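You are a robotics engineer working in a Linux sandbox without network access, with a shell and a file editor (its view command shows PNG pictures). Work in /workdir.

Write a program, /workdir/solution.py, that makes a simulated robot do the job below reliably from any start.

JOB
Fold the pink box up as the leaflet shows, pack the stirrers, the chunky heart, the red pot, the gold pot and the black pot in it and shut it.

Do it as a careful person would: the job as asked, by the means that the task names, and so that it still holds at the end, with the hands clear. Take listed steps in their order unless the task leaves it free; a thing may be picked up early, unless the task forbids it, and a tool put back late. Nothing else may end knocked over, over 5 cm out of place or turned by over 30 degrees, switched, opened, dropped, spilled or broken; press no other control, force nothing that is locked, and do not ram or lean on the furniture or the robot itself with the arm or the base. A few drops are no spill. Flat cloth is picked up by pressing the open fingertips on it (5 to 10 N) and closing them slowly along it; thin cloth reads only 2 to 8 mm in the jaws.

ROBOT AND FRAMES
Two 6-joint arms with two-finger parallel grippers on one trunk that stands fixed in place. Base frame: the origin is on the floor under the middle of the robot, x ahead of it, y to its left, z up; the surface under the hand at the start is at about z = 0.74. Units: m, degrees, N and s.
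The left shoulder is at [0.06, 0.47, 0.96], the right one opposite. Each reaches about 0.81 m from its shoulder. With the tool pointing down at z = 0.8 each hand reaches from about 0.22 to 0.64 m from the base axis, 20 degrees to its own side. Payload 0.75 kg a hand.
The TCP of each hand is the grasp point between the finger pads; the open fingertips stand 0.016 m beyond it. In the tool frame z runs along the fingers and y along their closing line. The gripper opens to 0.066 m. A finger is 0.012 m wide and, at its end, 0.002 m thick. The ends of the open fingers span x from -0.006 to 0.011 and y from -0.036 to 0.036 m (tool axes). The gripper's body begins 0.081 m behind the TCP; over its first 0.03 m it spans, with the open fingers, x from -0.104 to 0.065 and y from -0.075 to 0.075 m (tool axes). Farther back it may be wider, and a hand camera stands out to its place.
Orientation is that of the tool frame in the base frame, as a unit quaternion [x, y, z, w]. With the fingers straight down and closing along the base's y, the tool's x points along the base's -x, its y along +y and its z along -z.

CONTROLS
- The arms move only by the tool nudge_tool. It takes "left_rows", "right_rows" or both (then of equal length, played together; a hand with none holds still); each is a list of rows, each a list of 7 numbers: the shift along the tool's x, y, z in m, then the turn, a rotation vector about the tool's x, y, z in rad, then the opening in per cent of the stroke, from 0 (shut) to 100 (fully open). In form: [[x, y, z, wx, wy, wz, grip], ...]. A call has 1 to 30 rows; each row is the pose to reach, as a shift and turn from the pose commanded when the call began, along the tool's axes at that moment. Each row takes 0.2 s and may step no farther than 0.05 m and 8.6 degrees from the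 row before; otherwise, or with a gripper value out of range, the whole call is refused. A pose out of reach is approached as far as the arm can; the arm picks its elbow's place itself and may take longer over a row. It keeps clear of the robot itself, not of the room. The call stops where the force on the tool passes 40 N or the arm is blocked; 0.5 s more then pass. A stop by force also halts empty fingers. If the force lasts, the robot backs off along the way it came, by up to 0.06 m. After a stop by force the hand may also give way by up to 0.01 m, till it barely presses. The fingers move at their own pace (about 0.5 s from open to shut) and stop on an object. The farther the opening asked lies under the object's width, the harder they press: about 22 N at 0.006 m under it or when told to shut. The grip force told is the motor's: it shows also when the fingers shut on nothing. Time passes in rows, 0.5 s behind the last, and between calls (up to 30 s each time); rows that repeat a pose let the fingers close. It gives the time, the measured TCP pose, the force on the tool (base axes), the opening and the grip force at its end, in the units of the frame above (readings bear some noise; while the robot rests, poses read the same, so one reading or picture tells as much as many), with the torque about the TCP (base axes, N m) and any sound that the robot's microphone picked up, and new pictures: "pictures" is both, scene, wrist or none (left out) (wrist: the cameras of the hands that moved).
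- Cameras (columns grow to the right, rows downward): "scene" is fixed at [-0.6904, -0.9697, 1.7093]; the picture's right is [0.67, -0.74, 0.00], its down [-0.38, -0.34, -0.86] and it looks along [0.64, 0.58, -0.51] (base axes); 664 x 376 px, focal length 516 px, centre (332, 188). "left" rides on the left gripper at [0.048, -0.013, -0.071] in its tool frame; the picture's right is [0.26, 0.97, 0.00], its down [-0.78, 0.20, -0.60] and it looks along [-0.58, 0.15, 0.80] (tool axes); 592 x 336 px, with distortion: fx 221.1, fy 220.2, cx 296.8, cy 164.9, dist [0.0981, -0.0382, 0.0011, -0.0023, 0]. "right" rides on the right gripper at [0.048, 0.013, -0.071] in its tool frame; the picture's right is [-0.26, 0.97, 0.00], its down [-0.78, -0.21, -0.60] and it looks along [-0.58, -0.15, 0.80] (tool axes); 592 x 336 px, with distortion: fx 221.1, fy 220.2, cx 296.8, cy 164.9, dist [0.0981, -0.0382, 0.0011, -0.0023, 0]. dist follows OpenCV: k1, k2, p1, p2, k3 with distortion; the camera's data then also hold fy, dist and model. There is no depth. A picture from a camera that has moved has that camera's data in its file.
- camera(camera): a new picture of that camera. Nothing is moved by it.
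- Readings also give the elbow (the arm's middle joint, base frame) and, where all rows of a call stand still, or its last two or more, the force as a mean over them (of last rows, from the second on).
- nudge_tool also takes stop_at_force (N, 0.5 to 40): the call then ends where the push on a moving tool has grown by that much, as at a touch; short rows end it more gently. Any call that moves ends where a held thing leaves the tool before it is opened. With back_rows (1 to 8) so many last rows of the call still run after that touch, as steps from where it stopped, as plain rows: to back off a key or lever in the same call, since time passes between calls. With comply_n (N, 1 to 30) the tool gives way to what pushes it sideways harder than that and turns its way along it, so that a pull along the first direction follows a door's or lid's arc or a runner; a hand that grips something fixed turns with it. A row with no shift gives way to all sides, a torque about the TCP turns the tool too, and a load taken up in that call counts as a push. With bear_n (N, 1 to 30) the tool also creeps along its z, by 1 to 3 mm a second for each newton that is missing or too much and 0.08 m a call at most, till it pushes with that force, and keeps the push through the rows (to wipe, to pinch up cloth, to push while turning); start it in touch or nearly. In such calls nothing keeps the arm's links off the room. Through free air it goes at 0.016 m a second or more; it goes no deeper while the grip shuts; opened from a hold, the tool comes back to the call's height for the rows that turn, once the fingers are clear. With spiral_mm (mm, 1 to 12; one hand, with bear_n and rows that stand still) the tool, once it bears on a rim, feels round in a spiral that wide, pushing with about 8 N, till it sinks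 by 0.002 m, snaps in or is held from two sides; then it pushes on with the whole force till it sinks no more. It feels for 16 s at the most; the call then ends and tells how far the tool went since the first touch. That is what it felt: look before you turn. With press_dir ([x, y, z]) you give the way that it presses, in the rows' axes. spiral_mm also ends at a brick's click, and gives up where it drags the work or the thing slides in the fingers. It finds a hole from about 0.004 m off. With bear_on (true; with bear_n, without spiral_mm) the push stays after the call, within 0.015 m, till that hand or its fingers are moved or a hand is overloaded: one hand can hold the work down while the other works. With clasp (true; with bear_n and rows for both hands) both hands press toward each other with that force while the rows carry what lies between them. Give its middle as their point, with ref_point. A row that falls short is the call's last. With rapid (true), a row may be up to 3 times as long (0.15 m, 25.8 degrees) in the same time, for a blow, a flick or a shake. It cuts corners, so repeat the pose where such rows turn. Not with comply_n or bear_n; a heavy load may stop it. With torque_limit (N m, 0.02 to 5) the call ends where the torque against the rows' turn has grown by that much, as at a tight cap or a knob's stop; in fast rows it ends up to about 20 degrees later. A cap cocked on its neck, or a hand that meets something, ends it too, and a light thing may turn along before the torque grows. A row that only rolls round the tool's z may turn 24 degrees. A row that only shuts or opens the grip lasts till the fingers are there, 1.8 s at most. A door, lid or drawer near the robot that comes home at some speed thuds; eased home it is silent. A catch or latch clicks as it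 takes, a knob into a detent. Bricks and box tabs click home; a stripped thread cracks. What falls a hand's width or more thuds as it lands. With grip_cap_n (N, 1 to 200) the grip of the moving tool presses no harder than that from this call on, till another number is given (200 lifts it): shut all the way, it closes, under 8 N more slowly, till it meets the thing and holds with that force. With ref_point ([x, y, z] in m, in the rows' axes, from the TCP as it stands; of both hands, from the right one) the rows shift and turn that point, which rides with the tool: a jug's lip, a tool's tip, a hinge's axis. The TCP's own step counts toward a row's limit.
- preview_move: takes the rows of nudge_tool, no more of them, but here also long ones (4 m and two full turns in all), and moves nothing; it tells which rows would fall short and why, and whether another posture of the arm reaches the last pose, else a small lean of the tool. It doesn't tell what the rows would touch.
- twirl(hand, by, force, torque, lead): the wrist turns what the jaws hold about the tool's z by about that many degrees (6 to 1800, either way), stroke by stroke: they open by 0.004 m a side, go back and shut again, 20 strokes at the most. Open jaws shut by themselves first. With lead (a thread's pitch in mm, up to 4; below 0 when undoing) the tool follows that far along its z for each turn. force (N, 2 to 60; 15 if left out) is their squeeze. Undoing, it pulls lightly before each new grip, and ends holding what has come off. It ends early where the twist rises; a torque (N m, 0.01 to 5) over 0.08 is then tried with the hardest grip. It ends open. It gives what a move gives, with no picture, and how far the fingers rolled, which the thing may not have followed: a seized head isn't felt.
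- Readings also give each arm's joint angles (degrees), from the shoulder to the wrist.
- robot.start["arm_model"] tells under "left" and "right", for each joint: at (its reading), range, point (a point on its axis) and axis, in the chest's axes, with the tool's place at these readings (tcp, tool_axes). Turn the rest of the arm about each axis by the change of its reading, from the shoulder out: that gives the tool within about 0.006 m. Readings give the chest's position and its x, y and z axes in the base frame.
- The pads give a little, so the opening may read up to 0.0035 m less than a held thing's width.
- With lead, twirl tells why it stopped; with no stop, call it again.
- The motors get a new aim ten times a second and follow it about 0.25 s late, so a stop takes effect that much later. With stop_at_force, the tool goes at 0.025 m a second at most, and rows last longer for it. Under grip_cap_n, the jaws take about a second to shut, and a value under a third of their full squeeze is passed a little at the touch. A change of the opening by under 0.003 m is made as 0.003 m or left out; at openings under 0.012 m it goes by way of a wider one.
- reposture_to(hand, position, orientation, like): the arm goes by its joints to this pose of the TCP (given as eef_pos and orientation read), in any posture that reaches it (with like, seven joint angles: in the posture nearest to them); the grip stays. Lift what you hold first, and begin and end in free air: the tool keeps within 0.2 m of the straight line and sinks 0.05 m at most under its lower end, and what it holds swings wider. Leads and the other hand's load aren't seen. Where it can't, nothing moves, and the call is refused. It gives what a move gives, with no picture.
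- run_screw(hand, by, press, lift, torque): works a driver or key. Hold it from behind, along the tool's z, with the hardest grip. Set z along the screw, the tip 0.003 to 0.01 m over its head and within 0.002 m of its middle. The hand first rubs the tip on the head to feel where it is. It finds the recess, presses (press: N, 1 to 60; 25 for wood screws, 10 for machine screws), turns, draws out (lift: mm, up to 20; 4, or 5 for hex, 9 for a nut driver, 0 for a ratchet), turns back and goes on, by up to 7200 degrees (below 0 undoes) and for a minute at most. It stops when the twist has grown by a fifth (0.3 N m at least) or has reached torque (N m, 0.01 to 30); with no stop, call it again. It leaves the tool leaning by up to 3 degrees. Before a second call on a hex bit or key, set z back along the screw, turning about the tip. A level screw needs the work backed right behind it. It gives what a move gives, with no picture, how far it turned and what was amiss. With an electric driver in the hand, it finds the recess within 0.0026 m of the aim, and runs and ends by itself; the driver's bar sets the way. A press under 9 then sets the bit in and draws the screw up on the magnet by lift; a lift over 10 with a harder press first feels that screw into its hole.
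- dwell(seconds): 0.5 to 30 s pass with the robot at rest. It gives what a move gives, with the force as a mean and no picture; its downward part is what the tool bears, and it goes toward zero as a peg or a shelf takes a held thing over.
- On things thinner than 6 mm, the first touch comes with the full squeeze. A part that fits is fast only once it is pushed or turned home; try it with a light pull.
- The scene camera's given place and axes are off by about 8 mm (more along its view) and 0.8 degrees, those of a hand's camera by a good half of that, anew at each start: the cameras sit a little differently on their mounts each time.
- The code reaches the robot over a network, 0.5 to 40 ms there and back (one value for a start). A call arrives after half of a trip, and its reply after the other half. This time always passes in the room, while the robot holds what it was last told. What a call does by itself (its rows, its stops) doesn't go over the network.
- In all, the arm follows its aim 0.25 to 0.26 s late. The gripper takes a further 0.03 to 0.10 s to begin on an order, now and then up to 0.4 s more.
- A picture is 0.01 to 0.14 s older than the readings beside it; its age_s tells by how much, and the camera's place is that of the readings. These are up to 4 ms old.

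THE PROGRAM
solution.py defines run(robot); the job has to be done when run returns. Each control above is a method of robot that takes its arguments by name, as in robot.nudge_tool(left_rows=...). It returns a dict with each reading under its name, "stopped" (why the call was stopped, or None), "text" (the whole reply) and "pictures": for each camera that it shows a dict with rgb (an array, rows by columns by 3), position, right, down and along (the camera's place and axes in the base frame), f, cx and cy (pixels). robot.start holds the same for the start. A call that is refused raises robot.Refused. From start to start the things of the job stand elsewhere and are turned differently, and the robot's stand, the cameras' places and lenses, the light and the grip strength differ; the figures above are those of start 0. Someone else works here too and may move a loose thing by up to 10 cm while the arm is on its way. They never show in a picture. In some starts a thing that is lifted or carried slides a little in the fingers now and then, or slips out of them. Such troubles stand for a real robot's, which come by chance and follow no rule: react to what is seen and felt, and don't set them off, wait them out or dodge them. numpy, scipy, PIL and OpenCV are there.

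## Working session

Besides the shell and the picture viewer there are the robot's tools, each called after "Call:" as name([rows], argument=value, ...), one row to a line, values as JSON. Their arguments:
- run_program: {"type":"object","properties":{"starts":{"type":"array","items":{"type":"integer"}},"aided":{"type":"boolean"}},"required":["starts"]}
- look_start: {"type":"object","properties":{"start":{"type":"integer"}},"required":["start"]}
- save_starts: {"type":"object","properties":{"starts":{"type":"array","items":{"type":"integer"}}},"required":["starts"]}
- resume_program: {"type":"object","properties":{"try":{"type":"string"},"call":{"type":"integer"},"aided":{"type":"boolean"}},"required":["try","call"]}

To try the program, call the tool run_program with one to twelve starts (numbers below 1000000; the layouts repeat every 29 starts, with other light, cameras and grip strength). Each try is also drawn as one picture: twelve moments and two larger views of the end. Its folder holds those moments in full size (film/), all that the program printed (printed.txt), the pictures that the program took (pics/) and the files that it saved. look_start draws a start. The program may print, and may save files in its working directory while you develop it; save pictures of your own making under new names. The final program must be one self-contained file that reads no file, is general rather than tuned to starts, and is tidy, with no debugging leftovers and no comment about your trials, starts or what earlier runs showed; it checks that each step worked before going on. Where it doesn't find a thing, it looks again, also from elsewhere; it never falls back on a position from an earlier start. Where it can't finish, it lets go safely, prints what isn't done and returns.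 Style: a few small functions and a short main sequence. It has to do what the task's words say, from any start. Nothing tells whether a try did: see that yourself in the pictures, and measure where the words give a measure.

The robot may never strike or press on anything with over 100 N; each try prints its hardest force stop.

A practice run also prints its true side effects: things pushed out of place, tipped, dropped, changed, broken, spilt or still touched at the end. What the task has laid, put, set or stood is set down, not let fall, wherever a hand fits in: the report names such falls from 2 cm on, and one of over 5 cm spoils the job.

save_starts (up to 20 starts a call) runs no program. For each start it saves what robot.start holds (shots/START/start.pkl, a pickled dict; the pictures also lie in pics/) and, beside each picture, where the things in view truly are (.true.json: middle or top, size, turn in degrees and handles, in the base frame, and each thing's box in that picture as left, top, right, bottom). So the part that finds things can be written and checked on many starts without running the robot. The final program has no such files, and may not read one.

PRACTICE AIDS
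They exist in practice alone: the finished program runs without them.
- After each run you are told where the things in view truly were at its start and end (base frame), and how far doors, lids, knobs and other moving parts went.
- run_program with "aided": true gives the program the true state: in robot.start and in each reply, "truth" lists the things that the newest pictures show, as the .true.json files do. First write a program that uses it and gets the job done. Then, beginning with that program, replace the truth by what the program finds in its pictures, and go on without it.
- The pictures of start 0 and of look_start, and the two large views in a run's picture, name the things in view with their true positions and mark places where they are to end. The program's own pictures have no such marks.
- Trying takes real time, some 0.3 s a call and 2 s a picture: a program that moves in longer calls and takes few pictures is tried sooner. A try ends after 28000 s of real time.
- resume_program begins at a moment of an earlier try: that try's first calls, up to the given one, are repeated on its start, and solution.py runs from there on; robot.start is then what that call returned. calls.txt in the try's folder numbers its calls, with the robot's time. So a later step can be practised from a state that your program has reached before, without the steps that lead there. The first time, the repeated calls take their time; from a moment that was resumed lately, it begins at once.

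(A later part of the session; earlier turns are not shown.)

```bash
cd /workdir && cat v2/fold.py
```

```text
# ---------------------------------------------------------------- creasing flaps
# where the right hand may stand astride a crease, and from where it looks at the flap
STANCES = {"right side": [(0.0965, 0), (0.0965, 0.04), (0.0965, 0.07)], "left side": [(-0.0965, 0.04), (-0.0965, 0.07)],
           "right lid wing": [(0.0924, 0.22)], "left lid wing": [(-0.0924, 0.24)], "lid flap": [(0, 0.3005)], "wall top": [(0, -0.1444)]}
VIEWS = {"right side": above(0.04, 0.15, 0.12), "left side": above(-0.04, 0.15, 0.12), "right lid wing": above(0.05, 0.29, 0.12),
         "left lid wing": above(-0.03, 0.29, 0.12), "lid flap": above(0.08, 0.28, 0.12), "wall top": above(0.09, -0.08, 0.14, -Y)}
TRAY_VIEW = above(0.05, 0.1, 0.15)
FRONT_VIEW = above(0.08, -0.14, 0.15, -Y, 25)
LID_VIEW = above(0.05, 0.27, 0.24, X, -5)

class Straddle:
    """The right hand astride a flap: one finger stands on the panel beside the crease, the other beyond the flap's edge."""

    def __init__(self, rig, frame, name):
        outward = PANELS[name].outward
        self.rig, self.arm, self.floor = rig, rig.right, CARD
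        self.side = np.sign(outward @ (Y - X))
        self.width = 0.0494 if name == "wall top" else PANELS[name].width
        stances = [frame @ pose(rz(np.arctan2(-outward[1], -outward[0])), [*spot, 0]) for spot in STANCES[name]]
        self.ease, self.frame = max(((self.room(T) - 0.06 * i, T) for i, T in enumerate(stances)), key=lambda entry: entry[0])

    def room(self, stance):
        """How well, up to 1, a stance keeps the arm from being stretched and the hand from the robot's stand."""
        self.frame = stance
        poses = self.at(0.009, 0, STROKE, 0.075), self.at(0.009, -2.5, STROKE), self.at(0.009, 44, 0.045)
        elbow = min(self.arm.motors(T)[2] if self.arm.reaches(T) else -9 for T in poses)
        return min(1, (elbow - 0.35) / 0.35, (poses[0][0, 3] - 0.255) / 0.02)

    def at(self, inside, lean, gap, height=0.0):
        tip = [inside, 0, self.floor + height + 0.002 * np.sin(np.radians(max(lean, 0)))]
        return hand_at(self.frame, tip, slant(X, -lean), self.side * X, self.side * gap / 2)

    def most_lean(self):
        return next((lean for lean in range(44, 12, -4) if self.arm.reaches(self.at(self.inside + 0.004, lean, 0.02))), 12)

    def push(self):
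        """The push of the standing finger, eased where the reading nears the robot's limit."""
        self.press *= 0.8 if np.linalg.norm(self.arm.force) > 31 else 1
        return -self.press * Z

    def seat(self, rest, press, inside):
        """Stands the inner finger on the panel and closes the outer one on the flap's edge."""
        rig, arm, lean, self.press = self.rig, self.arm, -2.5 if rest < 4 else -1.0, press
        self.reach = self.width * np.cos(np.radians(rest))
        self.inside = min(inside, max(STROKE - self.reach - 0.008, (STROKE - self.reach) * 0.55))
        wide = min(STROKE, self.reach + self.inside + 0.01)
        rig.swing(arm, self.at(self.inside, lean, wide, 0.075), gap=wide)
        rig.go(arm, self.at(self.inside, lean, wide, 0.012))
        rig.go(arm, self.at(self.inside, lean, wide), speed=0.006, push=-5 * Z)
        self.floor = tip_of(arm, self.frame, self.side * wide / 2)[2]
        rig.go(arm, *[self.at(self.inside, lean, wide)] * 2, push=-press * Z)
        gaps = np.linspace(wide, self.reach + self.inside - 0.002, 4)[1:]
        rig.go(arm, *[self.at(self.inside, lean, gap) for gap in gaps], gap=gaps, grip_cap_n=10)
        tru(rig, f"   seat floor {self.floor * 1e3:.1f} gap {arm.gap * 1e3:.1f}/{(self.reach + self.inside) * 1e3:.1f} {arm.squeeze}", True)

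    def stroke(self, rest, top):
        """Rolls the hand about the standing finger, so that the other one lifts the flap's edge by friction."""
        rig, arm = self.rig, self.arm
        self.seat(rest, 25, 0.009)
        rig.go(arm, arm.aim, gap=self.reach - 0.006)
        for lean in np.arange(12, min(top, self.most_lean()) + 1, 8):
            rig.go(arm, self.at(self.inside + 0.002, lean, arm.gap), gap=arm.gap - 0.008, speed=0.006, push=self.push(), grip_cap_n=11 - 0.13 * lean)
            if arm.squeeze < 1:
                break
        if arm.squeeze > 0.5:
            rig.wait(7)
        tru(rig, f"   stroke {lean} {arm.squeeze}", True)
        self.leave(lean, min(STROKE, arm.gap + 0.018))

    def opening(self, angle, lean):
        """The gap at which the outer finger holds the flap at an angle, by its face or by its tip."""
        t, l = np.radians([angle, lean])
        rise = CARD / 2 + 0.002 * np.sin(l)
        face = self.width * np.cos(t - l) + CARD / 2 * np.sin(t - l) + self.inside * np.cos(l) - rise * np.sin(l)
        return max(face, (CARD / 2 + self.inside * np.sin(t) + rise * np.cos(t)) / np.sin(t - l) if angle > 90 else 0)

    def turn_over(self, rest, top):
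        """Closes on a flap that is well up and rolls it over, then holds it till the crease has set."""
        rig, arm = self.rig, self.arm
        self.seat(rest, 20, 0.04)
        top = min(top, 70 + 2600 * self.inside)
        angles = np.r_[np.linspace(rest, min(90, top - 10), 4)[1:], np.linspace(min(90, top - 10), top, 7)[1:]]
        leans = np.interp(angles, [min(70, rest), 130], [-1, min(40, self.most_lean())])
        gaps = np.array([self.opening(*state) for state in zip(angles, leans)])
        for part in np.split(np.arange(9), [3, 5, 7]):
            rig.go(arm, *[self.at(self.inside, leans[i], gaps[i]) for i in part], gap=gaps[part] - 0.0015, speed=0.005, push=self.push(), grip_cap_n=14)
        rig.wait(9)
        tru(rig, f"   over {top:.0f} {arm.squeeze}", True)
        self.leave(leans[-1], min(STROKE, self.opening(0.55 * top, 10) + 0.008))

    def leave(self, lean, gap):
        rig, arm = self.rig, self.arm
        rig.go(arm, *[self.at(self.inside, lean, arm.gap)] * 2, gap=arm.gap, push=-8 * Z)
        rig.go(arm, self.at(self.inside, 0.3 * lean, gap, 0.002), gap=[gap], speed=0.008, push=0 * Z)
        rig.go(arm, self.at(self.inside, 0, gap, 0.08))

def crease(rig, box, name, goal, top):
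    """Works a crease until its flap rests at the goal angle."""
    rest = box.angles.get(name, 0)
    for _ in range(10):
        frame = box.look(rig.right, VIEWS[name], *either(name, np.arange(rest, max(0.7 * top, rest + 1), 15)))
        rest = box.angles[name]
        if rest >= goal:
            return
        hand = Straddle(rig, frame, name)
        hand.turn_over(rest, top) if rest > 33 else hand.stroke(max(rest, 0), min(top, 44))
    raise Trouble(f"the {name} does not stay folded")

def carry(rig, box, x, y):
    """Slides the box, squared up, to a place by one of its raised side walls."""
    arm, goal = rig.right, flat(x, y, np.pi)
    s = max(SIDE, key=lambda s: (box.angles.get(f"{SIDE[s]} side", 0) > 55, s * (box.place[0, 3] - 0.355)))
    wall, grip = f"{SIDE[s]} side", hand_at(np.eye(4), [s * 0.0965, 0.03, 0.026], -Z, X)
    for _ in range(4):
        frame = box.look(arm, VIEWS[wall])
        distance, turn = apart(box.place, goal)
        if distance < 0.008 and turn < 0.06:
            return frame
        astride = frame @ shifted(grip, s * X * max(0.051 * np.cos(np.radians(box.angles[wall])) - 0.018, 0))
        rig.swing(arm, raised(astride, 0.07), gap=0.054)
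        rig.go(arm, astride)
        rig.go(arm, frame @ grip, gap=0.0, grip_cap_n=200)
        rig.go(arm, *[blend(frame, goal @ inv(box.place) @ frame, t) @ grip for t in (0.2, 0.4, 0.6, 0.8, 1, 1)], speed=0.015)
        box.place = flat(*planar(arm.aim @ inv(grip)))
        rig.go(arm, arm.aim, gap=0.045)
        rig.go(arm, raised(arm.aim, 0.07))
    raise Trouble("the box does not slide to its place")

def pin(rig, arm, frame, spot, toward, lean, force):
    """Holds the box down with the fingertips."""
    def at(height):
        return hand_at(frame, [*spot, height], slant(toward, lean), -Y)
    rig.swing(arm, at(0.1), gap=0)
    rig.go(arm, at(0.015))
    rig.go(arm, at(CARD), speed=0.006, push=-5 * Z)
    rig.go(arm, *[at(tip_of(arm, frame)[2])] * 2, push=-force * Z)

def unpin(rig, arm):
    rig.go(arm, raised(arm.aim, 0.003), push=0 * Z)
    rig.go(arm, raised(arm.aim @ pose(p=-0.06 * Z), 0.045))

# ---------------------------------------------------------------- the tray
def raise_sides(rig, box):
    """Creases the side wall that is easier to get at, and the other one after sliding the box to a good place."""
    first = max(SIDE, key=lambda s: Straddle(rig, box.place, f"{SIDE[s]} side").ease)
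    goals, tops, places = {1: 72, -1: 80}, {1: 127, -1: 140}, {1: 0.394, -1: 0.345}
    crease(rig, box, f"{SIDE[first]} side", 62, tops[first])
    for s in (-first, first):
        if box.angles.get(f"{SIDE[s]} side", 0) < goals[s]:
            carry(rig, box, places[s], -0.2)
            crease(rig, box, f"{SIDE[s]} side", goals[s], tops[s])
    carry(rig, box, 0.36, -0.2)

def swing_ear(rig, frame, s, t, wall, rest, top=148):
    """Pinches an ear from above and swings it about its crease."""
    arm = rig.right
    def at(angle, side, wall=88.0, height=0.028):
        crease_frame = frame @ pose(rz(s * t * np.radians(angle)), [s * (0.0965 + 0.04 * np.cos(np.radians(wall))), t * 0.0832, 0])
        return hand_at(crease_frame, [0, t * 0.034, height], -Z, side * X)
    side = min((1, -1), key=lambda side: abs(arm.motors(at((rest + top) / 2, side))[5]))
    rig.swing(arm, at(rest, side, wall, 0.09), gap=0.034)
    rig.go(arm, at(rest, side, wall))
    rig.go(arm, at(rest, side), gap=0, grip_cap_n=200)
    rig.go(arm, *[at(a, side) for a in np.linspace(rest, top, 13)], speed=0.012)
    rig.wait(8)
    rig.go(arm, *[at(a, side) for a in np.linspace(top, 0.6 * top, 5)[1:]])
    rig.go(arm, at(0.6 * top, side, wall), gap=0.02)
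    rig.go(arm, raised(arm.aim, 0.07))

def fold_ears(rig, box):
    for s in (-1, 1):
        wall = f"{SIDE[s]} side"
        frame = box.look(rig.right, TRAY_VIEW)
        pin(rig, rig.left, frame, (-s * 0.075, -0.183), Y, 35, 12)
        for t in (-s, s):
            name = f"{SIDE[s]} {END[t]} ear"
            for _ in range(3):
                swing_ear(rig, frame, s, t, box.angles[wall], box.angles.get(name, 0))
                box.angles[name] = 86
                frame = box.look(rig.right, TRAY_VIEW, *either(name, (0, 30, 60, 86)))
                if box.angles[name] > 76:
                    break
            else:
                raise Trouble(f"the {name} does not stay folded")
        unpin(rig, rig.left)
    rig.park(rig.left)

def lift_front(rig, frame):
    """The left hand slips a finger under the inner wall's lifted edge and pushes the front wall upright."""
    def at(y, z):
        return hand_at(frame, [0, y, z], slant(Y, 40), -Y, STROKE / 2)
    rig.go(rig.left, at(-0.215, 0.1), at(-0.215, 0.012), gap=STROKE)
    rig.go(rig.left, at(-0.208, 0.002), at(-0.188, 0.002), speed=0.004)
    tru(rig, f"   under {tip_of(rig.left, frame, STROKE / 2)}", True)
    rig.go(rig.left, *[at(*p) for p in ((-0.178, 0.012), (-0.164, 0.025), (-0.14, 0.035), (-0.115, 0.038), (-0.1, 0.04), (-0.082, 0.04))], speed=0.003)
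    rig.wait(8)
    tru(rig, "   front held", True)
    rig.go(rig.left, at(-0.12, 0.04), at(-0.19, 0.06), at(-0.2, 0.13))

def raise_front(rig, box):
    for _ in range(3):
        crease(rig, box, "wall top", 9, 36)
        pin(rig, rig.right, box.place, (0, 0.03), -Y, 25, 22)
        lift_front(rig, box.look(rig.left, FRONT_VIEW))
        unpin(rig, rig.right)
        rig.park(rig.left)
        box.look(rig.right, VIEWS["wall top"], *either("front wall", (0, 20, 40, 55)))
        if box.angles["front wall"] > 35:
            return
    raise Trouble("the front wall does not stay up")

def hold_near_wall(rig, frame):
    """The right hand sets the near side wall almost upright, as a stop for the front wall, and presses the box down by it."""
    grip = hand_at(frame @ pose(ry(np.radians(3)), [0.0965, 0, 0]), [0, 0.04, 0.022], slant(-Y, 8), -X)
    rig.swing(rig.right, raised(grip, 0.08), gap=0.054)
    rig.go(rig.right, grip)
    rig.go(rig.right, grip, gap=0, grip_cap_n=200)
    rig.press(rig.right, -15 * Z)

def astride_front(frame, inward, height, lean, gap):
    """The left hand with its leading fingertip so many mm inside the front crease and above the table."""
    tilt = rx(np.radians(lean))
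    return hand_at(frame, [-0.07, inward / 1000 - 0.0865, height / 1000], tilt @ slant(-X, 10), tilt @ -Y, -gap / 2000)

def roll_over(rig, frame, hooked):
    """The left hand's leading finger lays the inner wall over and down while the other one backs the front wall.

    It ends pinching both walls, and tells whether they lie together."""
    arm = rig.left
    def through(*steps, push=0, speed=0.003):
        for step in steps:
            rig.insist(arm, astride_front(frame, *step), gap=[step[3] / 1000], speed=speed, push=-push * Z)
        tru(rig, f"   roll {steps[-1][:2]} {(tip_of(arm, frame, -arm.gap / 2)[1:] * 1e3 + [86.5, 0]).round()} {arm.gap} {arm.squeeze} {arm.force}", True)
        return tip_of(arm, frame, -arm.gap / 2)[2]
    if hooked:
        rig.swing(arm, astride_front(frame, -15, 140, 38, 66), gap=STROKE)
        through((-15, 78, 38, 66), (30, 76, 38, 66), (44, 72, 34, 58), speed=0.006)
    else:
        rig.swing(arm, astride_front(frame, -92, 140, 25, 60), gap=0.06)
        through((-92, 76, 25, 60), (-70, 76, 25, 60), (-45, 84, 25, 60), (-14, 94, 25, 60), speed=0.02)
        through((5, 94, 25, 60), (22, 88, 25, 60), (33, 76, 25, 60))
    through((35, 62, 25, 54), (34, 50, 25, 45), push=10)
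    for push in (10, 16, 22):
        if through((33, 34, 22, 40), (33, 33, 22, 40), push=push) < 0.038:
            break
    through((31, 22, 14, 35), (26, 15, 8, 29), (15, 13, 0, 18), push=4)
    for lift in (0, 3, 6):
        rig.insist(arm, astride_front(frame, 8, 13, 0, 9), 3, gap=0, grip_cap_n=200, push=lift * Z)
        rig.wait(4)
        tru(rig, f"   pinched {arm.gap} {tip_of(arm, frame)}", True)
        if arm.gap < 0.011:
            return True
    return False

def press_tabs(rig, frame):
    """The right hand presses on the double wall while the left one's pinch slides the tabs over their slots, till both click."""
    left, right = rig.arms
    pinch, ridge = left.aim, -0.0815
    def top(height):
        return hand_at(frame, [0.08, ridge, height], slant(-Y, 20) + slant(-X, 18) + Z, -X - 0.4 * Y)
    rig.swing(right, top(0.08), gap=0)
    for _ in range(6):
        rig.insist(right, top(0.064), push=0 * Z)
        rig.insist(left, pinch, 3, gap=0.013, push=0 * Z)
        st(rig, frame, "loose")
        for force in (4, 16, 30):
            rig.insist(right, top(0.055), 4, push=-force * Z)
        st(rig, frame, "pressed")
        _, y, z = tip_of(right, frame)
        if z < 0.048:
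            rig.insist(right, raised(right.tool(), 0.068 - z), push=0 * Z)
            ridge -= 0.0035 * np.sign(y - ridge)
            continue
        rig.insist(left, pinch, 4, gap=0)
        st(rig, frame, "closed")
        for force in (8, 0, -6):
            rig.insist(right, top(0.055), 4, push=-force * Z)
            if left.gap < 0.0089:
                break
        rig.insist(right, top(0.055), 4, push=-31 * Z)
        st(rig, frame, "again")
        rig.insist(left, pinch, 5, gap=0.014)
        st(rig, frame, "open")
        if rig.clicks >= 2:
            rig.insist(left, pinch, gap=0.02)
            rig.insist(right, top(0.053), 4, push=-33 * Z)
            st(rig, frame, "free")
            break
    unpin(rig, right)

def roll_inner(rig, box):
    closed = {"front wall": 90, "wall top": 92, "inner wall": 87, "left side": 90, "right side": 90}
    sprung = [{"front wall": 53, "wall top": top, "inner wall": inner, "left side": 77, "right side": 77} for top, inner in ((15, 0), (40, 12), (45, 35), (40, 65))]
    for _ in range(3):
        frame = carry(rig, box, 0.386, -0.075)
        hold_near_wall(rig, frame)
        hooked = box.angles["wall top"] + box.angles.get("inner wall", 0) > 45
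        pinched = roll_over(rig, box.look(rig.left, FRONT_VIEW, {"right side": 87}), hooked)
        rig.go(rig.right, rig.right.aim, gap=0.04, push=0 * Z)
        rig.go(rig.right, raised(rig.right.aim, 0.1))
        if pinched:
            press_tabs(rig, frame)
        rig.go(rig.left, rig.left.aim, gap=0.05)
        rig.park(rig.left)
        box.look(rig.right, VIEWS["wall top"], closed, *sprung)
        if rig.clicks >= 2 and box.angles["front wall"] > 82:
            return box.angles.update(closed)
    raise Trouble("the inner wall's tabs do not click home")

# ---------------------------------------------------------------- the lid
def crease_lid(rig, box):
    """Creases the lid's wings and flap while the lid still lies on the table."""
    crease(rig, box, "left lid wing", 87, 152)
    carry(rig, box, 0.404, -0.08)
    crease(rig, box, "right lid wing", 87, 152)
    crease(rig, box, "lid flap", 50, 103)
    carry(rig, box, 0.372, -0.07)

def on_lid(back, lid, along, out=0.0, flap=None):
    """The point (Y, z) on the lid or its flap, `out` beyond its middle plane, for the given angles of the creases."""
    lengths = np.array([0.0512, along] if flap is None else [0.0512, 0.1628, along])
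    a = np.radians(np.cumsum([back, lid, flap][:len(lengths)]))
    return np.array([0.0865, CARD / 2]) + [lengths @ np.cos(a), lengths @ np.sin(a)] + out * np.array([np.sin(a[-1]), -np.cos(a[-1])])

def lift_lid(rig, box):
    """The right hand lifts the lid by its near wing till the back wall is upright, while the left one holds the box down."""
    arm = rig.right
    frame, rest = box.look(arm, VIEWS["right lid wing"]), box.angles.get("back wall", 0)
    def at(back, height=0.018):
        x = 0.0924 + height * np.cos(np.radians(box.angles["right lid wing"]))
        return hand_at(frame, [x, *on_lid(back, 0, 0.044, -height)], slant(Y, -5 + 0.58 * back), X)
    rig.swing(arm, at(rest, 0.1), gap=0.036)
    pin(rig, rig.left, frame, (-0.025, -0.015), unit([-0.4, 1, 0]), 27, 22)
    rig.go(arm, at(rest))
    rig.go(arm, at(rest), at(rest), gap=0, grip_cap_n=14)
    rig.go(arm, *[at(back) for back in np.linspace(rest, 90, 13)[1:]], speed=0.006)
    rig.wait(8)
    tru(rig, "   back held", True)
    rig.go(arm, *[at(back) for back in np.linspace(90, 55, 5)[1:]], speed=0.01)
    rig.go(arm, arm.aim, gap=0.03)
    rig.go(arm, at(55, 0.04), raised(at(55, 0.04), 0.07))
    rig.park(arm)
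    unpin(rig, rig.left)
    rig.park(rig.left)

def raise_back(rig, box):
    for _ in range(3):
        lift_lid(rig, box)
        box.angles["back wall"] = 36
        box.look(rig.right, LID_VIEW, *either("back wall", range(0, 50, 7)))
        if box.angles["back wall"] > 20:
            return rig.park(rig.right)
    raise Trouble("the back wall does not come up")
```

```bash
cd /workdir && cat v2/things.py v2/pack.py v2/shut.py v2/main.py v2/final.py v2/steps.py v2/devrun.py
```

```text
# ---------------------------------------------------------------- the things to pack
def arc(x, y, radius, start, end):
    return [(x + radius * np.cos(a), y + radius * np.sin(a)) for a in np.radians(np.arange(start, end + 1, 15))]

class Thing:
    """A thing's outline and the heights between which it shows its colour (mm), how it is gripped and where it goes in the box."""

    def __init__(self, name, colour, outline, band, period, grips, width, spot, lean, facing):
        self.name, self.colour, self.period = name, colour, period
        self.spot, self.lean, self.facing = np.array(spot) / 1000, lean, facing
        self.outline, self.band, self.width = np.array(outline) / 1000, np.array(band) / 1000, width / 1000
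        self.grips = [(np.array([x, y]) / 1000, np.radians(way)) for x, y, way in grips]
        rim = np.vstack([np.linspace(a, b, int(np.linalg.norm(b - a) / 0.005) + 1, endpoint=False) for a, b in zip(self.outline, np.roll(self.outline, -1, 0))])
        self.cloud = np.vstack([np.c_[rim * k, np.full(len(rim), self.band[1] * z)] for k, z in ((1, 0.6), (1, 1), (0.5, 1))])

    def stencil(self, yaw, cell):
        """Weights that give 1 on a map of its footprint and 0 on an even one."""
        half = int((np.linalg.norm(self.outline, axis=1).max() + 0.007) / cell)
        inside = np.zeros((2 * half + 1,) * 2, np.uint8)
        cv2.fillPoly(inside, [np.round((self.outline @ rz(yaw)[:2, :2].T / cell + half) * 16).astype(np.int32)], 1, shift=4)
        ring = ndimage.distance_transform_edt(inside == 0) * cell < 0.0061
        ring &= inside == 0
        return (inside / inside.sum() - ring / ring.sum()).astype(np.float32) / 2

def pot(colour, *packing):
    return Thing(f"{colour} pot", colour, arc(0, 0, 17.3, 0, 345), (20, 31), 0, [(0, 0, way) for way in range(0, 360, 15)], 35, *packing)

THINGS = [Thing("stirrers", "wood", mirrored([(56.5, -10), (56.5, 10)]), (0, 17), 180, [(0, 0, 0), (0, 0, 180)], 20, (52, -6), 23, 75),
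          Thing("chunky heart", "wood", [(0, -24.7), *arc(11.2, 8.8, 15.8, -45, 120), *arc(-11.2, 8.8, 15.8, 45, 225)], (0, 18), 360,
                [(s * 5.6, 3.2, way - s * 45) for s in (1, -1) for way in (0, 180)], 47, (-48, 33), 34, 121),
          pot("red", (14, 50), 24, 120), pot("gold", (-42, -42), 13, 90), pot("black", (4, -3), 21, 130)]

def coloured(view, colour, vivid):
    """+1 where the picture has the colour, at least so vivid, -1 where it has another and 0 where the fingers hide it."""
    r, g, b = np.moveaxis(cv2.GaussianBlur(view.pic["rgb"].astype(np.float32), (0, 0), 0.7), 2, 0)
    value = np.maximum(r, np.maximum(g, b)) + 5
    warm, yellow = (r - g) / value, (g - b) / value
    mask = {"red": warm > 0.55 * vivid, "gold": (yellow > 0.38 * vivid) & (warm > 0.15 * vivid),
            "black": (value * vivid < 0.55 * np.median(value[view.open > 0])) & (np.abs(warm) < 0.25),
            "wood": (yellow > 0.14 * vivid) & (yellow < 0.45) & (warm > 0) & (warm < 0.33) | (warm < -0.35)}[colour]
    return view.open * (2 * mask.astype(np.float32) - 1)

def locate(view, thing, near, span, vivid=1.0):
    """The place within `span` of a guess at which the thing's footprint suits the picture best, and how well, up to 1."""
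    evidence, camera = coloured(view, thing.colour, vivid), view.camera()
    for cell, span, turns in ((0.002, span, range(0, thing.period + 1, 10)), (0.0007, 0.005, range(-8, 9, 2) if thing.period else [0])):
        steps = cell * np.arange(-int((span + 0.066) / cell), int((span + 0.066) / cell) + 1)
        xs, ys = np.meshgrid(steps, steps)
        layers = [apply(near, np.stack([xs, ys, np.full_like(xs, z)], -1)) for z in thing.band]
        footprint = np.minimum(*[sample(evidence, view.pixels(camera, pts)) * view.shows(camera, pts) for pts in layers])
        tried = []
        for yaw in np.radians(turns):
            scores = cv2.filter2D(footprint, -1, thing.stencil(yaw, cell), borderType=cv2.BORDER_CONSTANT) * (np.maximum(abs(xs), abs(ys)) <= span)
            tried.append((scores.max(), slid(near, [xs.flat[scores.argmax()], ys.flat[scores.argmax()], yaw])))
        score, near = max(tried, key=lambda entry: entry[0])
    return near, score

# ---------------------------------------------------------------- packing
CARRY = 0.07
LOOKOUTS = [(0.38, 0.17), (0.53, 0.2), (0.37, 0.33), (0.33, 0.04), (0.5, 0.06), (0.52, 0.38), (0.27, 0.2), (0.38, -0.08), (0.62, 0.25), (0.3, 0.45)]

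def seek(rig, thing, places):
    """Looks for a thing where it was last and then all over the table, noting every thing that is seen."""
    arm, best = rig.left, (None, 0.4)
    lookouts = [(*spot, 0) for spot in LOOKOUTS]
    if thing in places:
        last = places.pop(thing)[:2, 3]
        lookouts[:0] = (*last, 0), (*last, -50)
    for x, y, turn in lookouts:
        way = [x, y, TABLE] - shoulder(arm.hand)
        rig.swing(arm, viewpoint(arm, [x, y, TABLE], np.degrees(np.arctan2(way[1], way[0])) + turn, 8, 0, 0.3), gap=STROKE)
        view = rig.look(arm)
        seen = {other: locate(view, other, flat(x, y, 0), 0.18) for other in THINGS}
        places.update({other: place for other, (place, score) in seen.items() if score > 0.66})
        noted(rig, view, thing, seen)
        if thing in places:
            return places[thing]
        best = max(best, seen[thing], key=lambda found: found[1])
    if best[0] is None:
        raise Trouble(f"the {thing.name} cannot be found")
    places[thing] = best[0]
    return best[0]

def hand_cloud(gap):
    """Points on the fingers' edges and under the camera, in the tool's frame."""
    finger = np.linspace(FINGER[:4], [(-0.023, 0, -0.05), (0.023, 0, -0.05), (0.023, 0.029, -0.05), (-0.023, 0.029, -0.05)], 15).reshape(-1, 3) + Y * gap / 2
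    return np.vstack([finger, finger * [1, -1, 1], np.mgrid[0.035:0.066:0.01, -0.035:0.011:0.009, -0.072:-0.07].reshape(3, -1).T])

def grasp_at(spot, height, azimuth, lean):
    """The hand on an upright thing that stands on a spot, with the camera on the side of the wrist."""
    way = rz(azimuth)[:, 0]
    pointing = slant(way, lean)
    return hand_at(np.eye(4), np.array([*spot, height / 2]) + pointing * (0.3 * height - 0.001), pointing, np.cross(Z, way))

def plan(arm, box, thing, places):
    """The grip in the thing's frame and the hand's pose in the box that best keep clear of the walls and the other things."""
    others = [apply(place, other.cloud) for other, place in places.items() if other is not thing]
    obstacles = cKDTree(np.vstack([apply(box.place, surface(box.angles, 0.004)), *others]))
    def room(poses, cloud):
        return obstacles.query([apply(T, cloud) for T in poses], distance_upper_bound=0.01)[0].min(1).clip(0, 0.009)
    def comfort(T):
        q = arm.motors(T)
        return min(q[4], 0.6) - 0.1 * abs(q[3]) - 0.1 * abs(q[5])
    spots = thing.spot + 0.008 * np.mgrid[-14:15, -9:10].reshape(2, -1).T
    spots, options = spots[(np.abs(spots) < [0.075, 0.066]).all(1)], []
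    for lean in range(10 + (thing.lean - 10) % 7, 42, 7):
        grips = [grasp_at(spot, thing.band[1], way, lean) for spot, way in thing.grips]
        grips = [grip for grip in grips if at_ease(arm, places[thing] @ grip) and arm.reaches(raised(places[thing] @ grip, CARRY))]
        if not grips:
            continue
        takes = [places[thing] @ grip for grip in grips]
        merits = room(takes, hand_cloud(thing.width + 0.022)) + 0.005 * np.array([comfort(T) for T in takes])
        grip = grips[merits.argmax()]
        cloud = np.vstack([hand_cloud(thing.width + 0.006), apply(inv(grip), thing.cloud)])
        for turn in (0, -20, 20):
            puts = [raised(grasp_at(spot, thing.band[1], np.radians(thing.facing + turn), lean), CARD) for spot in spots]
            scores = room([box.place @ put for put in puts], cloud[apply(puts[0], cloud)[:, 2] > 0.012]) - 0.15 * np.linalg.norm(spots - thing.spot, axis=1)
            best = next((i for i in np.argsort(-scores) if at_ease(arm, box.place @ puts[i])), None)
            if best is not None:
                options.append((scores[best] + 0.5 * merits.max() - 1e-4 * abs(lean - thing.lean) - 5e-5 * abs(turn), grip, puts[best]))
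    if not options:
        raise Trouble(f"the {thing.name} cannot be reached")
    return max(options, key=lambda option: option[0])[1:]

def pick(rig, thing, place, grip, trusted):
    """Takes a thing up after a close look, which may fail if its place is trusted; tells whether it is in the fingers."""
    arm = rig.left
    rig.swing(arm, within_reach(arm, place @ grip @ pose(p=-0.09 * Z)), gap=STROKE)
    view = rig.look(arm)
    now, score = max((locate(view, thing, place, 0.03, vivid) for vivid in (1, 0.65)), key=lambda found: found[1])
    noted(rig, view, thing, {thing: (now, score)})
    if score < 0.45 and trusted:
        now, score = place, 1
    take = now @ grip
    if score < 0.45 or apart(now, place)[0] > 0.018 or apart(now, place)[1] > 0.3 or not arm.reaches(take):
        return False
    rig.swing(arm, raised(take, 0.035), gap=thing.width + 0.022)
    rig.go(arm, take, speed=0.01)
    rig.go(arm, take, take, gap=0, grip_cap_n=200)
    tru(rig, f"   gripped {arm.gap}")
    if abs(arm.gap - thing.width) < 0.007:
        return rig.go(arm, raised(take, CARRY), speed=0.015)
    rig.go(arm, take, gap=STROKE)
    rig.go(arm, raised(take, CARRY))
    return False

def put_in(rig, thing, grip, put):
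    """Carries what the left hand holds just over the walls and sets it down; gives up where it slips out."""
    arm, held = rig.left, apply(inv(grip), np.c_[thing.outline, np.zeros(len(thing.outline))])
    way = [raised(T, TABLE + CARRY - apply(T, held)[:, 2].min()) for T in arm.way_to(raised(put, CARRY))]
    if rig.go(arm, *way, speed=0.018) and rig.go(arm, raised(put, 0.015), speed=0.012):
        rig.go(arm, put, put, speed=0.005)
    tru(rig, f"   put {arm.gap} {arm.force}")
    rig.go(arm, arm.aim, gap=arm.gap + 0.008)
    rig.go(arm, within_reach(arm, raised(arm.aim, 0.09)), speed=0.015)

def holds(box, place):
    return bool((np.abs(apply(inv(box.place), place[:3, 3])[:2]) < [0.09, 0.078]).all())

def pack(rig, box):
    places = {}
    for thing in THINGS:
        if thing not in places:
            seek(rig, thing, places)
    for thing in THINGS:
        for attempt in range(8):
            frame = box.look(rig.left, FRONT_VIEW)
            place = seek(rig, thing, places)
            if holds(box, place):
                break
            grip, put = plan(rig.left, box, thing, places)
            if pick(rig, thing, place, grip, attempt > 1):
                put_in(rig, thing, grip, frame @ put)
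                places[thing] = flat(*planar(rig.left.aim @ inv(grip)))
        else:
            raise Trouble(f"the {thing.name} cannot be put in the box")
    rig.park(rig.left)

# ---------------------------------------------------------------- shutting the lid
# the back wall's and the lid's angle, how far up the lid the right hand pushes, and the hand's lean
LID_PATH = [(55, 0, 0.14, 58), (75, 3, 0.13, 52), (88, 12, 0.125, 50), (89, 20, 0.113, 48), (89, 30, 0.1, 47),
            (89, 45, 0.066, 40), (89, 52, 0.058, 37), (89, 62, 0.06, 35), (89, 67, 0.06, 33)]
FLAP_VIEW = above(0.11, -0.15, 0.1, -Y, 45)

def behind_lid(frame, back, lid, along, lean, out=0.002):
    """The open right hand with one finger on the lid and the other behind the back wall."""
    return hand_at(frame, [0, *on_lid(back, lid, along, out)], slant(-Y, lean), -Y, STROKE / 2)

def before_box(frame, y, z):
    return hand_at(frame, [0, y - 0.002, z], slant(Y, 42), -Y)

def lower_lid(rig, box, frame):
    """The right hand brings the lid two thirds of the way down, while the left one keeps the box from sliding."""
    left, right = rig.arms
    front = box.look(left, FRONT_VIEW)
    rig.swing(left, before_box(front, -0.12, 0.1), gap=0)
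    rig.go(left, before_box(front, -0.11, 0.042))
    rig.go(left, before_box(front, -0.092, 0.042), speed=0.005)
    back, lid = box.angles["back wall"], box.angles.get("lid", 0)
    path = [step for step in LID_PATH[:-1] if step[0] + step[1] > back + lid + 10] + LID_PATH[-1:]
    along, lean = path[0][2] + 0.01, path[0][3] + 2
    rig.swing(right, behind_lid(frame, back, lid, along + 0.05, lean, 0.025), gap=STROKE)
    rig.go(right, behind_lid(frame, back, lid, along, lean, 0.02))
    rig.go(right, behind_lid(frame, back, lid, along, lean), *[behind_lid(frame, *step) for step in path], speed=0.005)
    rig.go(left, before_box(front, -0.13, 0.06), before_box(front, -0.15, 0.12))
    box.angles.update({"back wall": 90, "lid": 61})

def lid_states(*states):
    return [{"back wall": back, "lid": lid, "lid flap": flap} for back, lid, flap in states]

def tuck_flap(rig, box, frame, more):
    """The left hand pushes the flap in behind the front wall while the lid goes down; tells whether it is in."""
    left, right = rig.arms
    front = box.look(left, FLAP_VIEW, *lid_states(*[(90, lid, box.angles["lid flap"]) for lid in (52, 61, 70)]))
    start, rest = box.angles["back wall"] + box.angles["lid"] - 90, box.angles["lid flap"]
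    def at(lid, flap, along, out=0.0012):
        return before_box(front, *on_lid(90, lid, along, out, flap))
    def press(lid, flap, force):
        return force * front[:3, :3] @ rx(np.radians(90 + lid + flap))[:, 2]
    rig.swing(left, at(start, rest, 0.032, 0.04), gap=0)
    rig.go(left, at(start, rest, 0.032, 0.013))
    rig.go(left, *[at(start + 1, flap, 0.032) for flap in np.linspace(rest, 85, 4)], speed=0.004, push=press(start, 85, 3))
    tru(rig, f"   flap pushed {tip_of(left, front)}")
    steps = [(start + 3, 103, 0.031, 32), (70, 112 + more, 0.03, 30), (75, 114 + more, 0.028, 28), (80, 111 + more, 0.024, 26)]
    rig.move({left: [at(*step[:3]) for step in steps], right: [behind_lid(frame, 89, lid + 4, 0.06, lean) for lid, _, _, lean in steps]},
             speed=0.005, pushes={left: press(80, 100, 5)})
    tru(rig, f"   lid down {tip_of(left, front)}")
    rig.go(left, before_box(front, -0.1, 0.07), push=0 * Z, speed=0.01)
    rig.go(left, before_box(front, -0.14, 0.11))
    box.look(left, FLAP_VIEW, *lid_states((88, 83, 92), (90, 74, 89), (88, 82, 60), (88, 88, 88)))
    y, z = on_lid(box.angles["back wall"], box.angles["lid"], PANELS["lid flap"].width, 0, box.angles["lid flap"])
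    log("flap tip", y, z)
    return y > -0.084 and z < 0.05

def press_lid(rig, box, frame):
    """The left hand presses the lid home and holds it till its creases have set."""
    rig.swing(rig.left, before_box(box.place, -0.06, 0.115), gap=0)
    rig.go(rig.left, before_box(box.place, -0.06, 0.054), speed=0.004, push=-5 * Z)
    rig.press(rig.left, -10 * Z)
    rig.wait(9)
    tru(rig, f"   lid pressed {tip_of(rig.left, box.place)}")
    rig.go(rig.right, shifted(rig.right.aim, frame[:3, :3] @ [0, 0.006, 0.006]), raised(shifted(rig.right.aim, 0.02 * frame[:3, 1]), 0.16))
    unpin(rig, rig.left)

def shut(rig, box):
    for _ in range(3):
        states = (box.angles["back wall"], box.angles.get("lid", 0)), (55, 35), (55, 55)
        frame = box.look(rig.right, LID_VIEW, *[{"back wall": back + more, "lid": lid} for more in (-7, 0, 7) for back, lid in states])
        lower_lid(rig, box, frame)
        for more in (0, 6, 12):
            if tuck_flap(rig, box, frame, more):
                break
            rig.go(rig.right, behind_lid(frame, *LID_PATH[-1]), speed=0.004)
            box.angles["lid flap"] = 60
        else:
            raise Trouble("the lid's flap does not go in")
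        press_lid(rig, box, frame)
        rig.park(rig.right)
        box.look(rig.left, FLAP_VIEW, *lid_states((88, 94, 85), (88, 83, 92), (88, 70, 65), (88, 55, 60), (55, 55, 60)))
        if box.angles["back wall"] + box.angles["lid"] > 176:
            return rig.park(rig.left)
    raise Trouble("the lid does not stay shut")

# ---------------------------------------------------------------- the job
STEPS = [raise_sides, fold_ears, raise_front, roll_inner, crease_lid, raise_back, pack, shut]

def let_go(rig):
    """Sets down what is carried, opens the fingers and takes both hands away."""
    for arm in rig.arms[::-1]:
        with suppress(Trouble, rig.robot.Refused):
            if arm.squeeze > 5 and arm.gap > 0.015 and arm.aim[2, 3] > TABLE + CARRY:
                rig.go(arm, raised(arm.aim, TABLE + 0.02 - arm.aim[2, 3]), speed=0.005, stop_at_force=15)
            rig.go(arm, arm.aim, arm.aim, gap=min(STROKE, arm.gap + 0.012), push=0 * Z)
            rig.park(arm)

def attempt(step, rig, box):
    """Does a step; after trouble it begins once more with free hands."""
    try:
        step(rig, box)
    except Trouble:
        log("RETRY", traceback.format_exc()[-300:])
        let_go(rig)
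        step(rig, box)

def run(robot):
    rig, todo = Rig(robot), list(STEPS)
    try:
        box = Box(rig, calibrate(rig))
        while todo:
            attempt(todo[0], rig, box)
            todo.pop(0)
    except (Trouble, robot.Refused) as trouble:
        let_go(rig)
        print(f"Stopped: {trouble}. Not done:", ", ".join(step.__name__.replace("_", " ") for step in todo))

def end(rig, box): pass
STEPS.append(end)

# ---------------------------------------------------------------- DEV
import os, traceback, time, pickle
LOGF = []
def log(*a):
    LOGF.append(" ".join(str(x) for x in a))
np.set_printoptions(precision=4, suppress=True, linewidth=200)
TRUTH = {}
class Proxy:
    def __init__(s, robot, n=0):
        s.robot, s.n, s.start, s.Refused, s.last, s.hist, s.short = robot, n, robot.start, robot.Refused, robot.start, [], 0
    def __getattr__(s, name):
        def f(**kw):
            s.n += 1
            r = s.last = getattr(s.robot, name)(**kw)
            TRUTH.update({x["name"].replace("pink box ", ""): x for x in r.get("truth") or []})
            if r.get("stopped"): log("STOP", s.n, r["stopped"][:90])
            if "out of reach" in r["text"]:
                s.short += 1; log("SHORT", s.n, [l[:150] for l in r["text"].split("\n") if "out of reach" in l])
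            if r.get("heard"): log("HEARD", s.n, r["heard"])
            s.hist.append((s.n, name, {k: v for k, v in r.items() if k != "pictures"}))
            return r
        return f
def short(n): return "".join(w[0] for w in n.split()).upper()
LAST = {}
def changes():
    out = []
    for k, x in sorted(TRUTH.items()):
        if "now" in x and abs(x["now"] - LAST.get(k, 0)) > 2.5:
            LAST[k] = x["now"]; out.append(f"{short(k)}={x['now']:.0f}")
    return " ".join(out)
def tru(rig, tag="", minor=False):
    b = TRUTH.get("pink box")
    log(f"[{rig.robot.n}]", tag, changes(), f"t{b['tilt']}" if b and b["tilt"] else "")
MIDS = {"pink box": (0, 0), "right side": (122.2, 0), "left side": (-122.2, 0), "front wall": (0, -112), "back wall": (0, 112), "lid": (0, 219), "inner wall": (0, -169), "wall top": (0, -141),
        "right front ear": (122.9, -113), "left front ear": (-122.9, -113), "right back ear": (122.9, 113), "left back ear": (-122.9, 113)}
def true_box(rig):
    t = {x["name"].replace("pink box ", ""): x for x in rig.robot.last.get("truth") or []}
    b = t.get("pink box") or TRUTH.get("pink box")
    if b is None: return None
    ks = [k for k in MIDS if k in t and abs(t[k]["centre"][2] - 0.7412) < 0.002]
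    if len(ks) < 3 or "lid" not in ks: return flat(*b["centre"][:2], np.radians(b["yaw"]))
    A = np.array([MIDS[k] for k in ks]) / 1e3; B = np.array([t[k]["centre"][:2] for k in ks])
    a, bb = (A - A.mean(0)) @ [1, 1j], (B - B.mean(0)) @ [1, 1j]
    yaw = np.angle((bb * a.conj()).sum())
    return flat(*(B.mean(0) - rz(yaw)[:2, :2] @ A.mean(0)), yaw)
SHOTS = []
def keep(rig, v, tag, **more):
    SHOTS.append(dict(tag=tag, n=rig.robot.n, pic=v.pic, cam=v.camera(), truth=dict(TRUTH), box=true_box(rig), tools=[(a.tool(), a.gap) for a in rig.arms], hand=v.arm.hand if v.arm else "scene", **more))
def note(box, view, fit, guesses):
    rig = box.rig
    keep(rig, view, "box", place=box.place, angles=dict(box.angles), guesses=guesses)
    T = true_box(rig)
    e = "" if T is None else ((planar(fit.place) - planar(T)) * [1e3, 1e3, 57.3]).round().astype(int)
    bad = " ".join(f"{short(k)}:{a:.0f}/{TRUTH[k]['now']:.0f}" if k in TRUTH else f"{short(k)}:{a:.0f}" for k, a in fit.angles.items() if guesses and k in guesses[0] or k in TRUTH and abs(a - TRUTH[k]["now"]) > 6)
    changes()
    log(f"[{rig.robot.n}] #{len(SHOTS) - 1}{view.arm.hand[0] if view.arm else 's'} {fit.share:.2f}", (planar(fit.place) * [1e3, 1e3, 57.3]).round().astype(int), e, bad)
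def noted(rig, view, thing, seen):
    keep(rig, view, "thing " + thing.name)
    out = []
    for t, (T, sc) in seen.items():
        x = TRUTH.get(t.name)
        if t is thing or sc > 0.66 and x and np.linalg.norm(T[:2, 3] - x["centre"][:2]) > 0.02:
            e = "" if x is None else (((T[:2, 3] - x["centre"][:2]) * 1e3).round().astype(int), x["tilt"])
            out.append(f"{t.name[:4]} {sc:.2f} {(T[:2, 3] * 1e3).round().astype(int)} {e}".replace("array", ""))
    log(f"[{rig.robot.n}] #{len(SHOTS) - 1}", *out)
def snapshot(rig, box, name):
    robot, rig.robot = rig.robot, None
    pickle.dump((robot.n, rig, box, TRUTH), open(f"state_{name}.pkl", "wb"))
    rig.robot = robot
    log("== SNAP", name, robot.n)
def run(robot):
    import sys, types
    mod = sys.modules.setdefault(Arm.__module__, types.ModuleType(Arm.__module__))
    for k, v in list(globals().items()):
        if isinstance(v, type): setattr(mod, k, v)
    t0 = time.time()
    robot = Proxy(robot)
    try:
        names = [s.__name__ for s in STEPS]
        if RESUME:
            robot.n, rig, box, t = pickle.load(open(RESUME, "rb"))
            TRUTH.update(t); changes()
            rig.robot = robot
            for a in rig.arms: a.note(robot.start)
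            rig.regain(rig.arms)
            first = names.index(RESUME.split("state_")[1][:-4])
        else:
            rig, first = Rig(robot), 0
            box = Box(rig, calibrate(rig))
        for step in STEPS[first:]:
            snapshot(rig, box, step.__name__)
            if step.__name__ == UNTIL: break
            attempt(step, rig, box)
        print("ended")
    except Exception:
        log(traceback.format_exc()[-900:]); print(traceback.format_exc()[-70:])
    log("real", round(time.time() - t0), "cpu", round(time.process_time()))
    open("log.txt", "w").write("\n".join(LOGF) + "\n")
    pickle.dump(robot.hist, open("hist.pkl", "wb")); pickle.dump(SHOTS, open("shots.pkl", "wb"))
def st(rig, frame, tag):
    l, r = rig.arms
    if "wall top" not in TRUTH: return
    T = {k: TRUTH[k]["now"] for k in ("front wall", "wall top", "inner wall", "left side", "right side")}
    log(f"[{rig.robot.n}]", tag, " ".join(f"{short(k)}{v:.0f}" for k, v in T.items()), "t", TRUTH["pink box"]["tilt"], "L", (tip_of(l, frame) * 1e3).round(), round(l.gap * 1e3, 1), l.squeeze, "R", (tip_of(r, frame) * 1e3).round(1), r.force[2])
```

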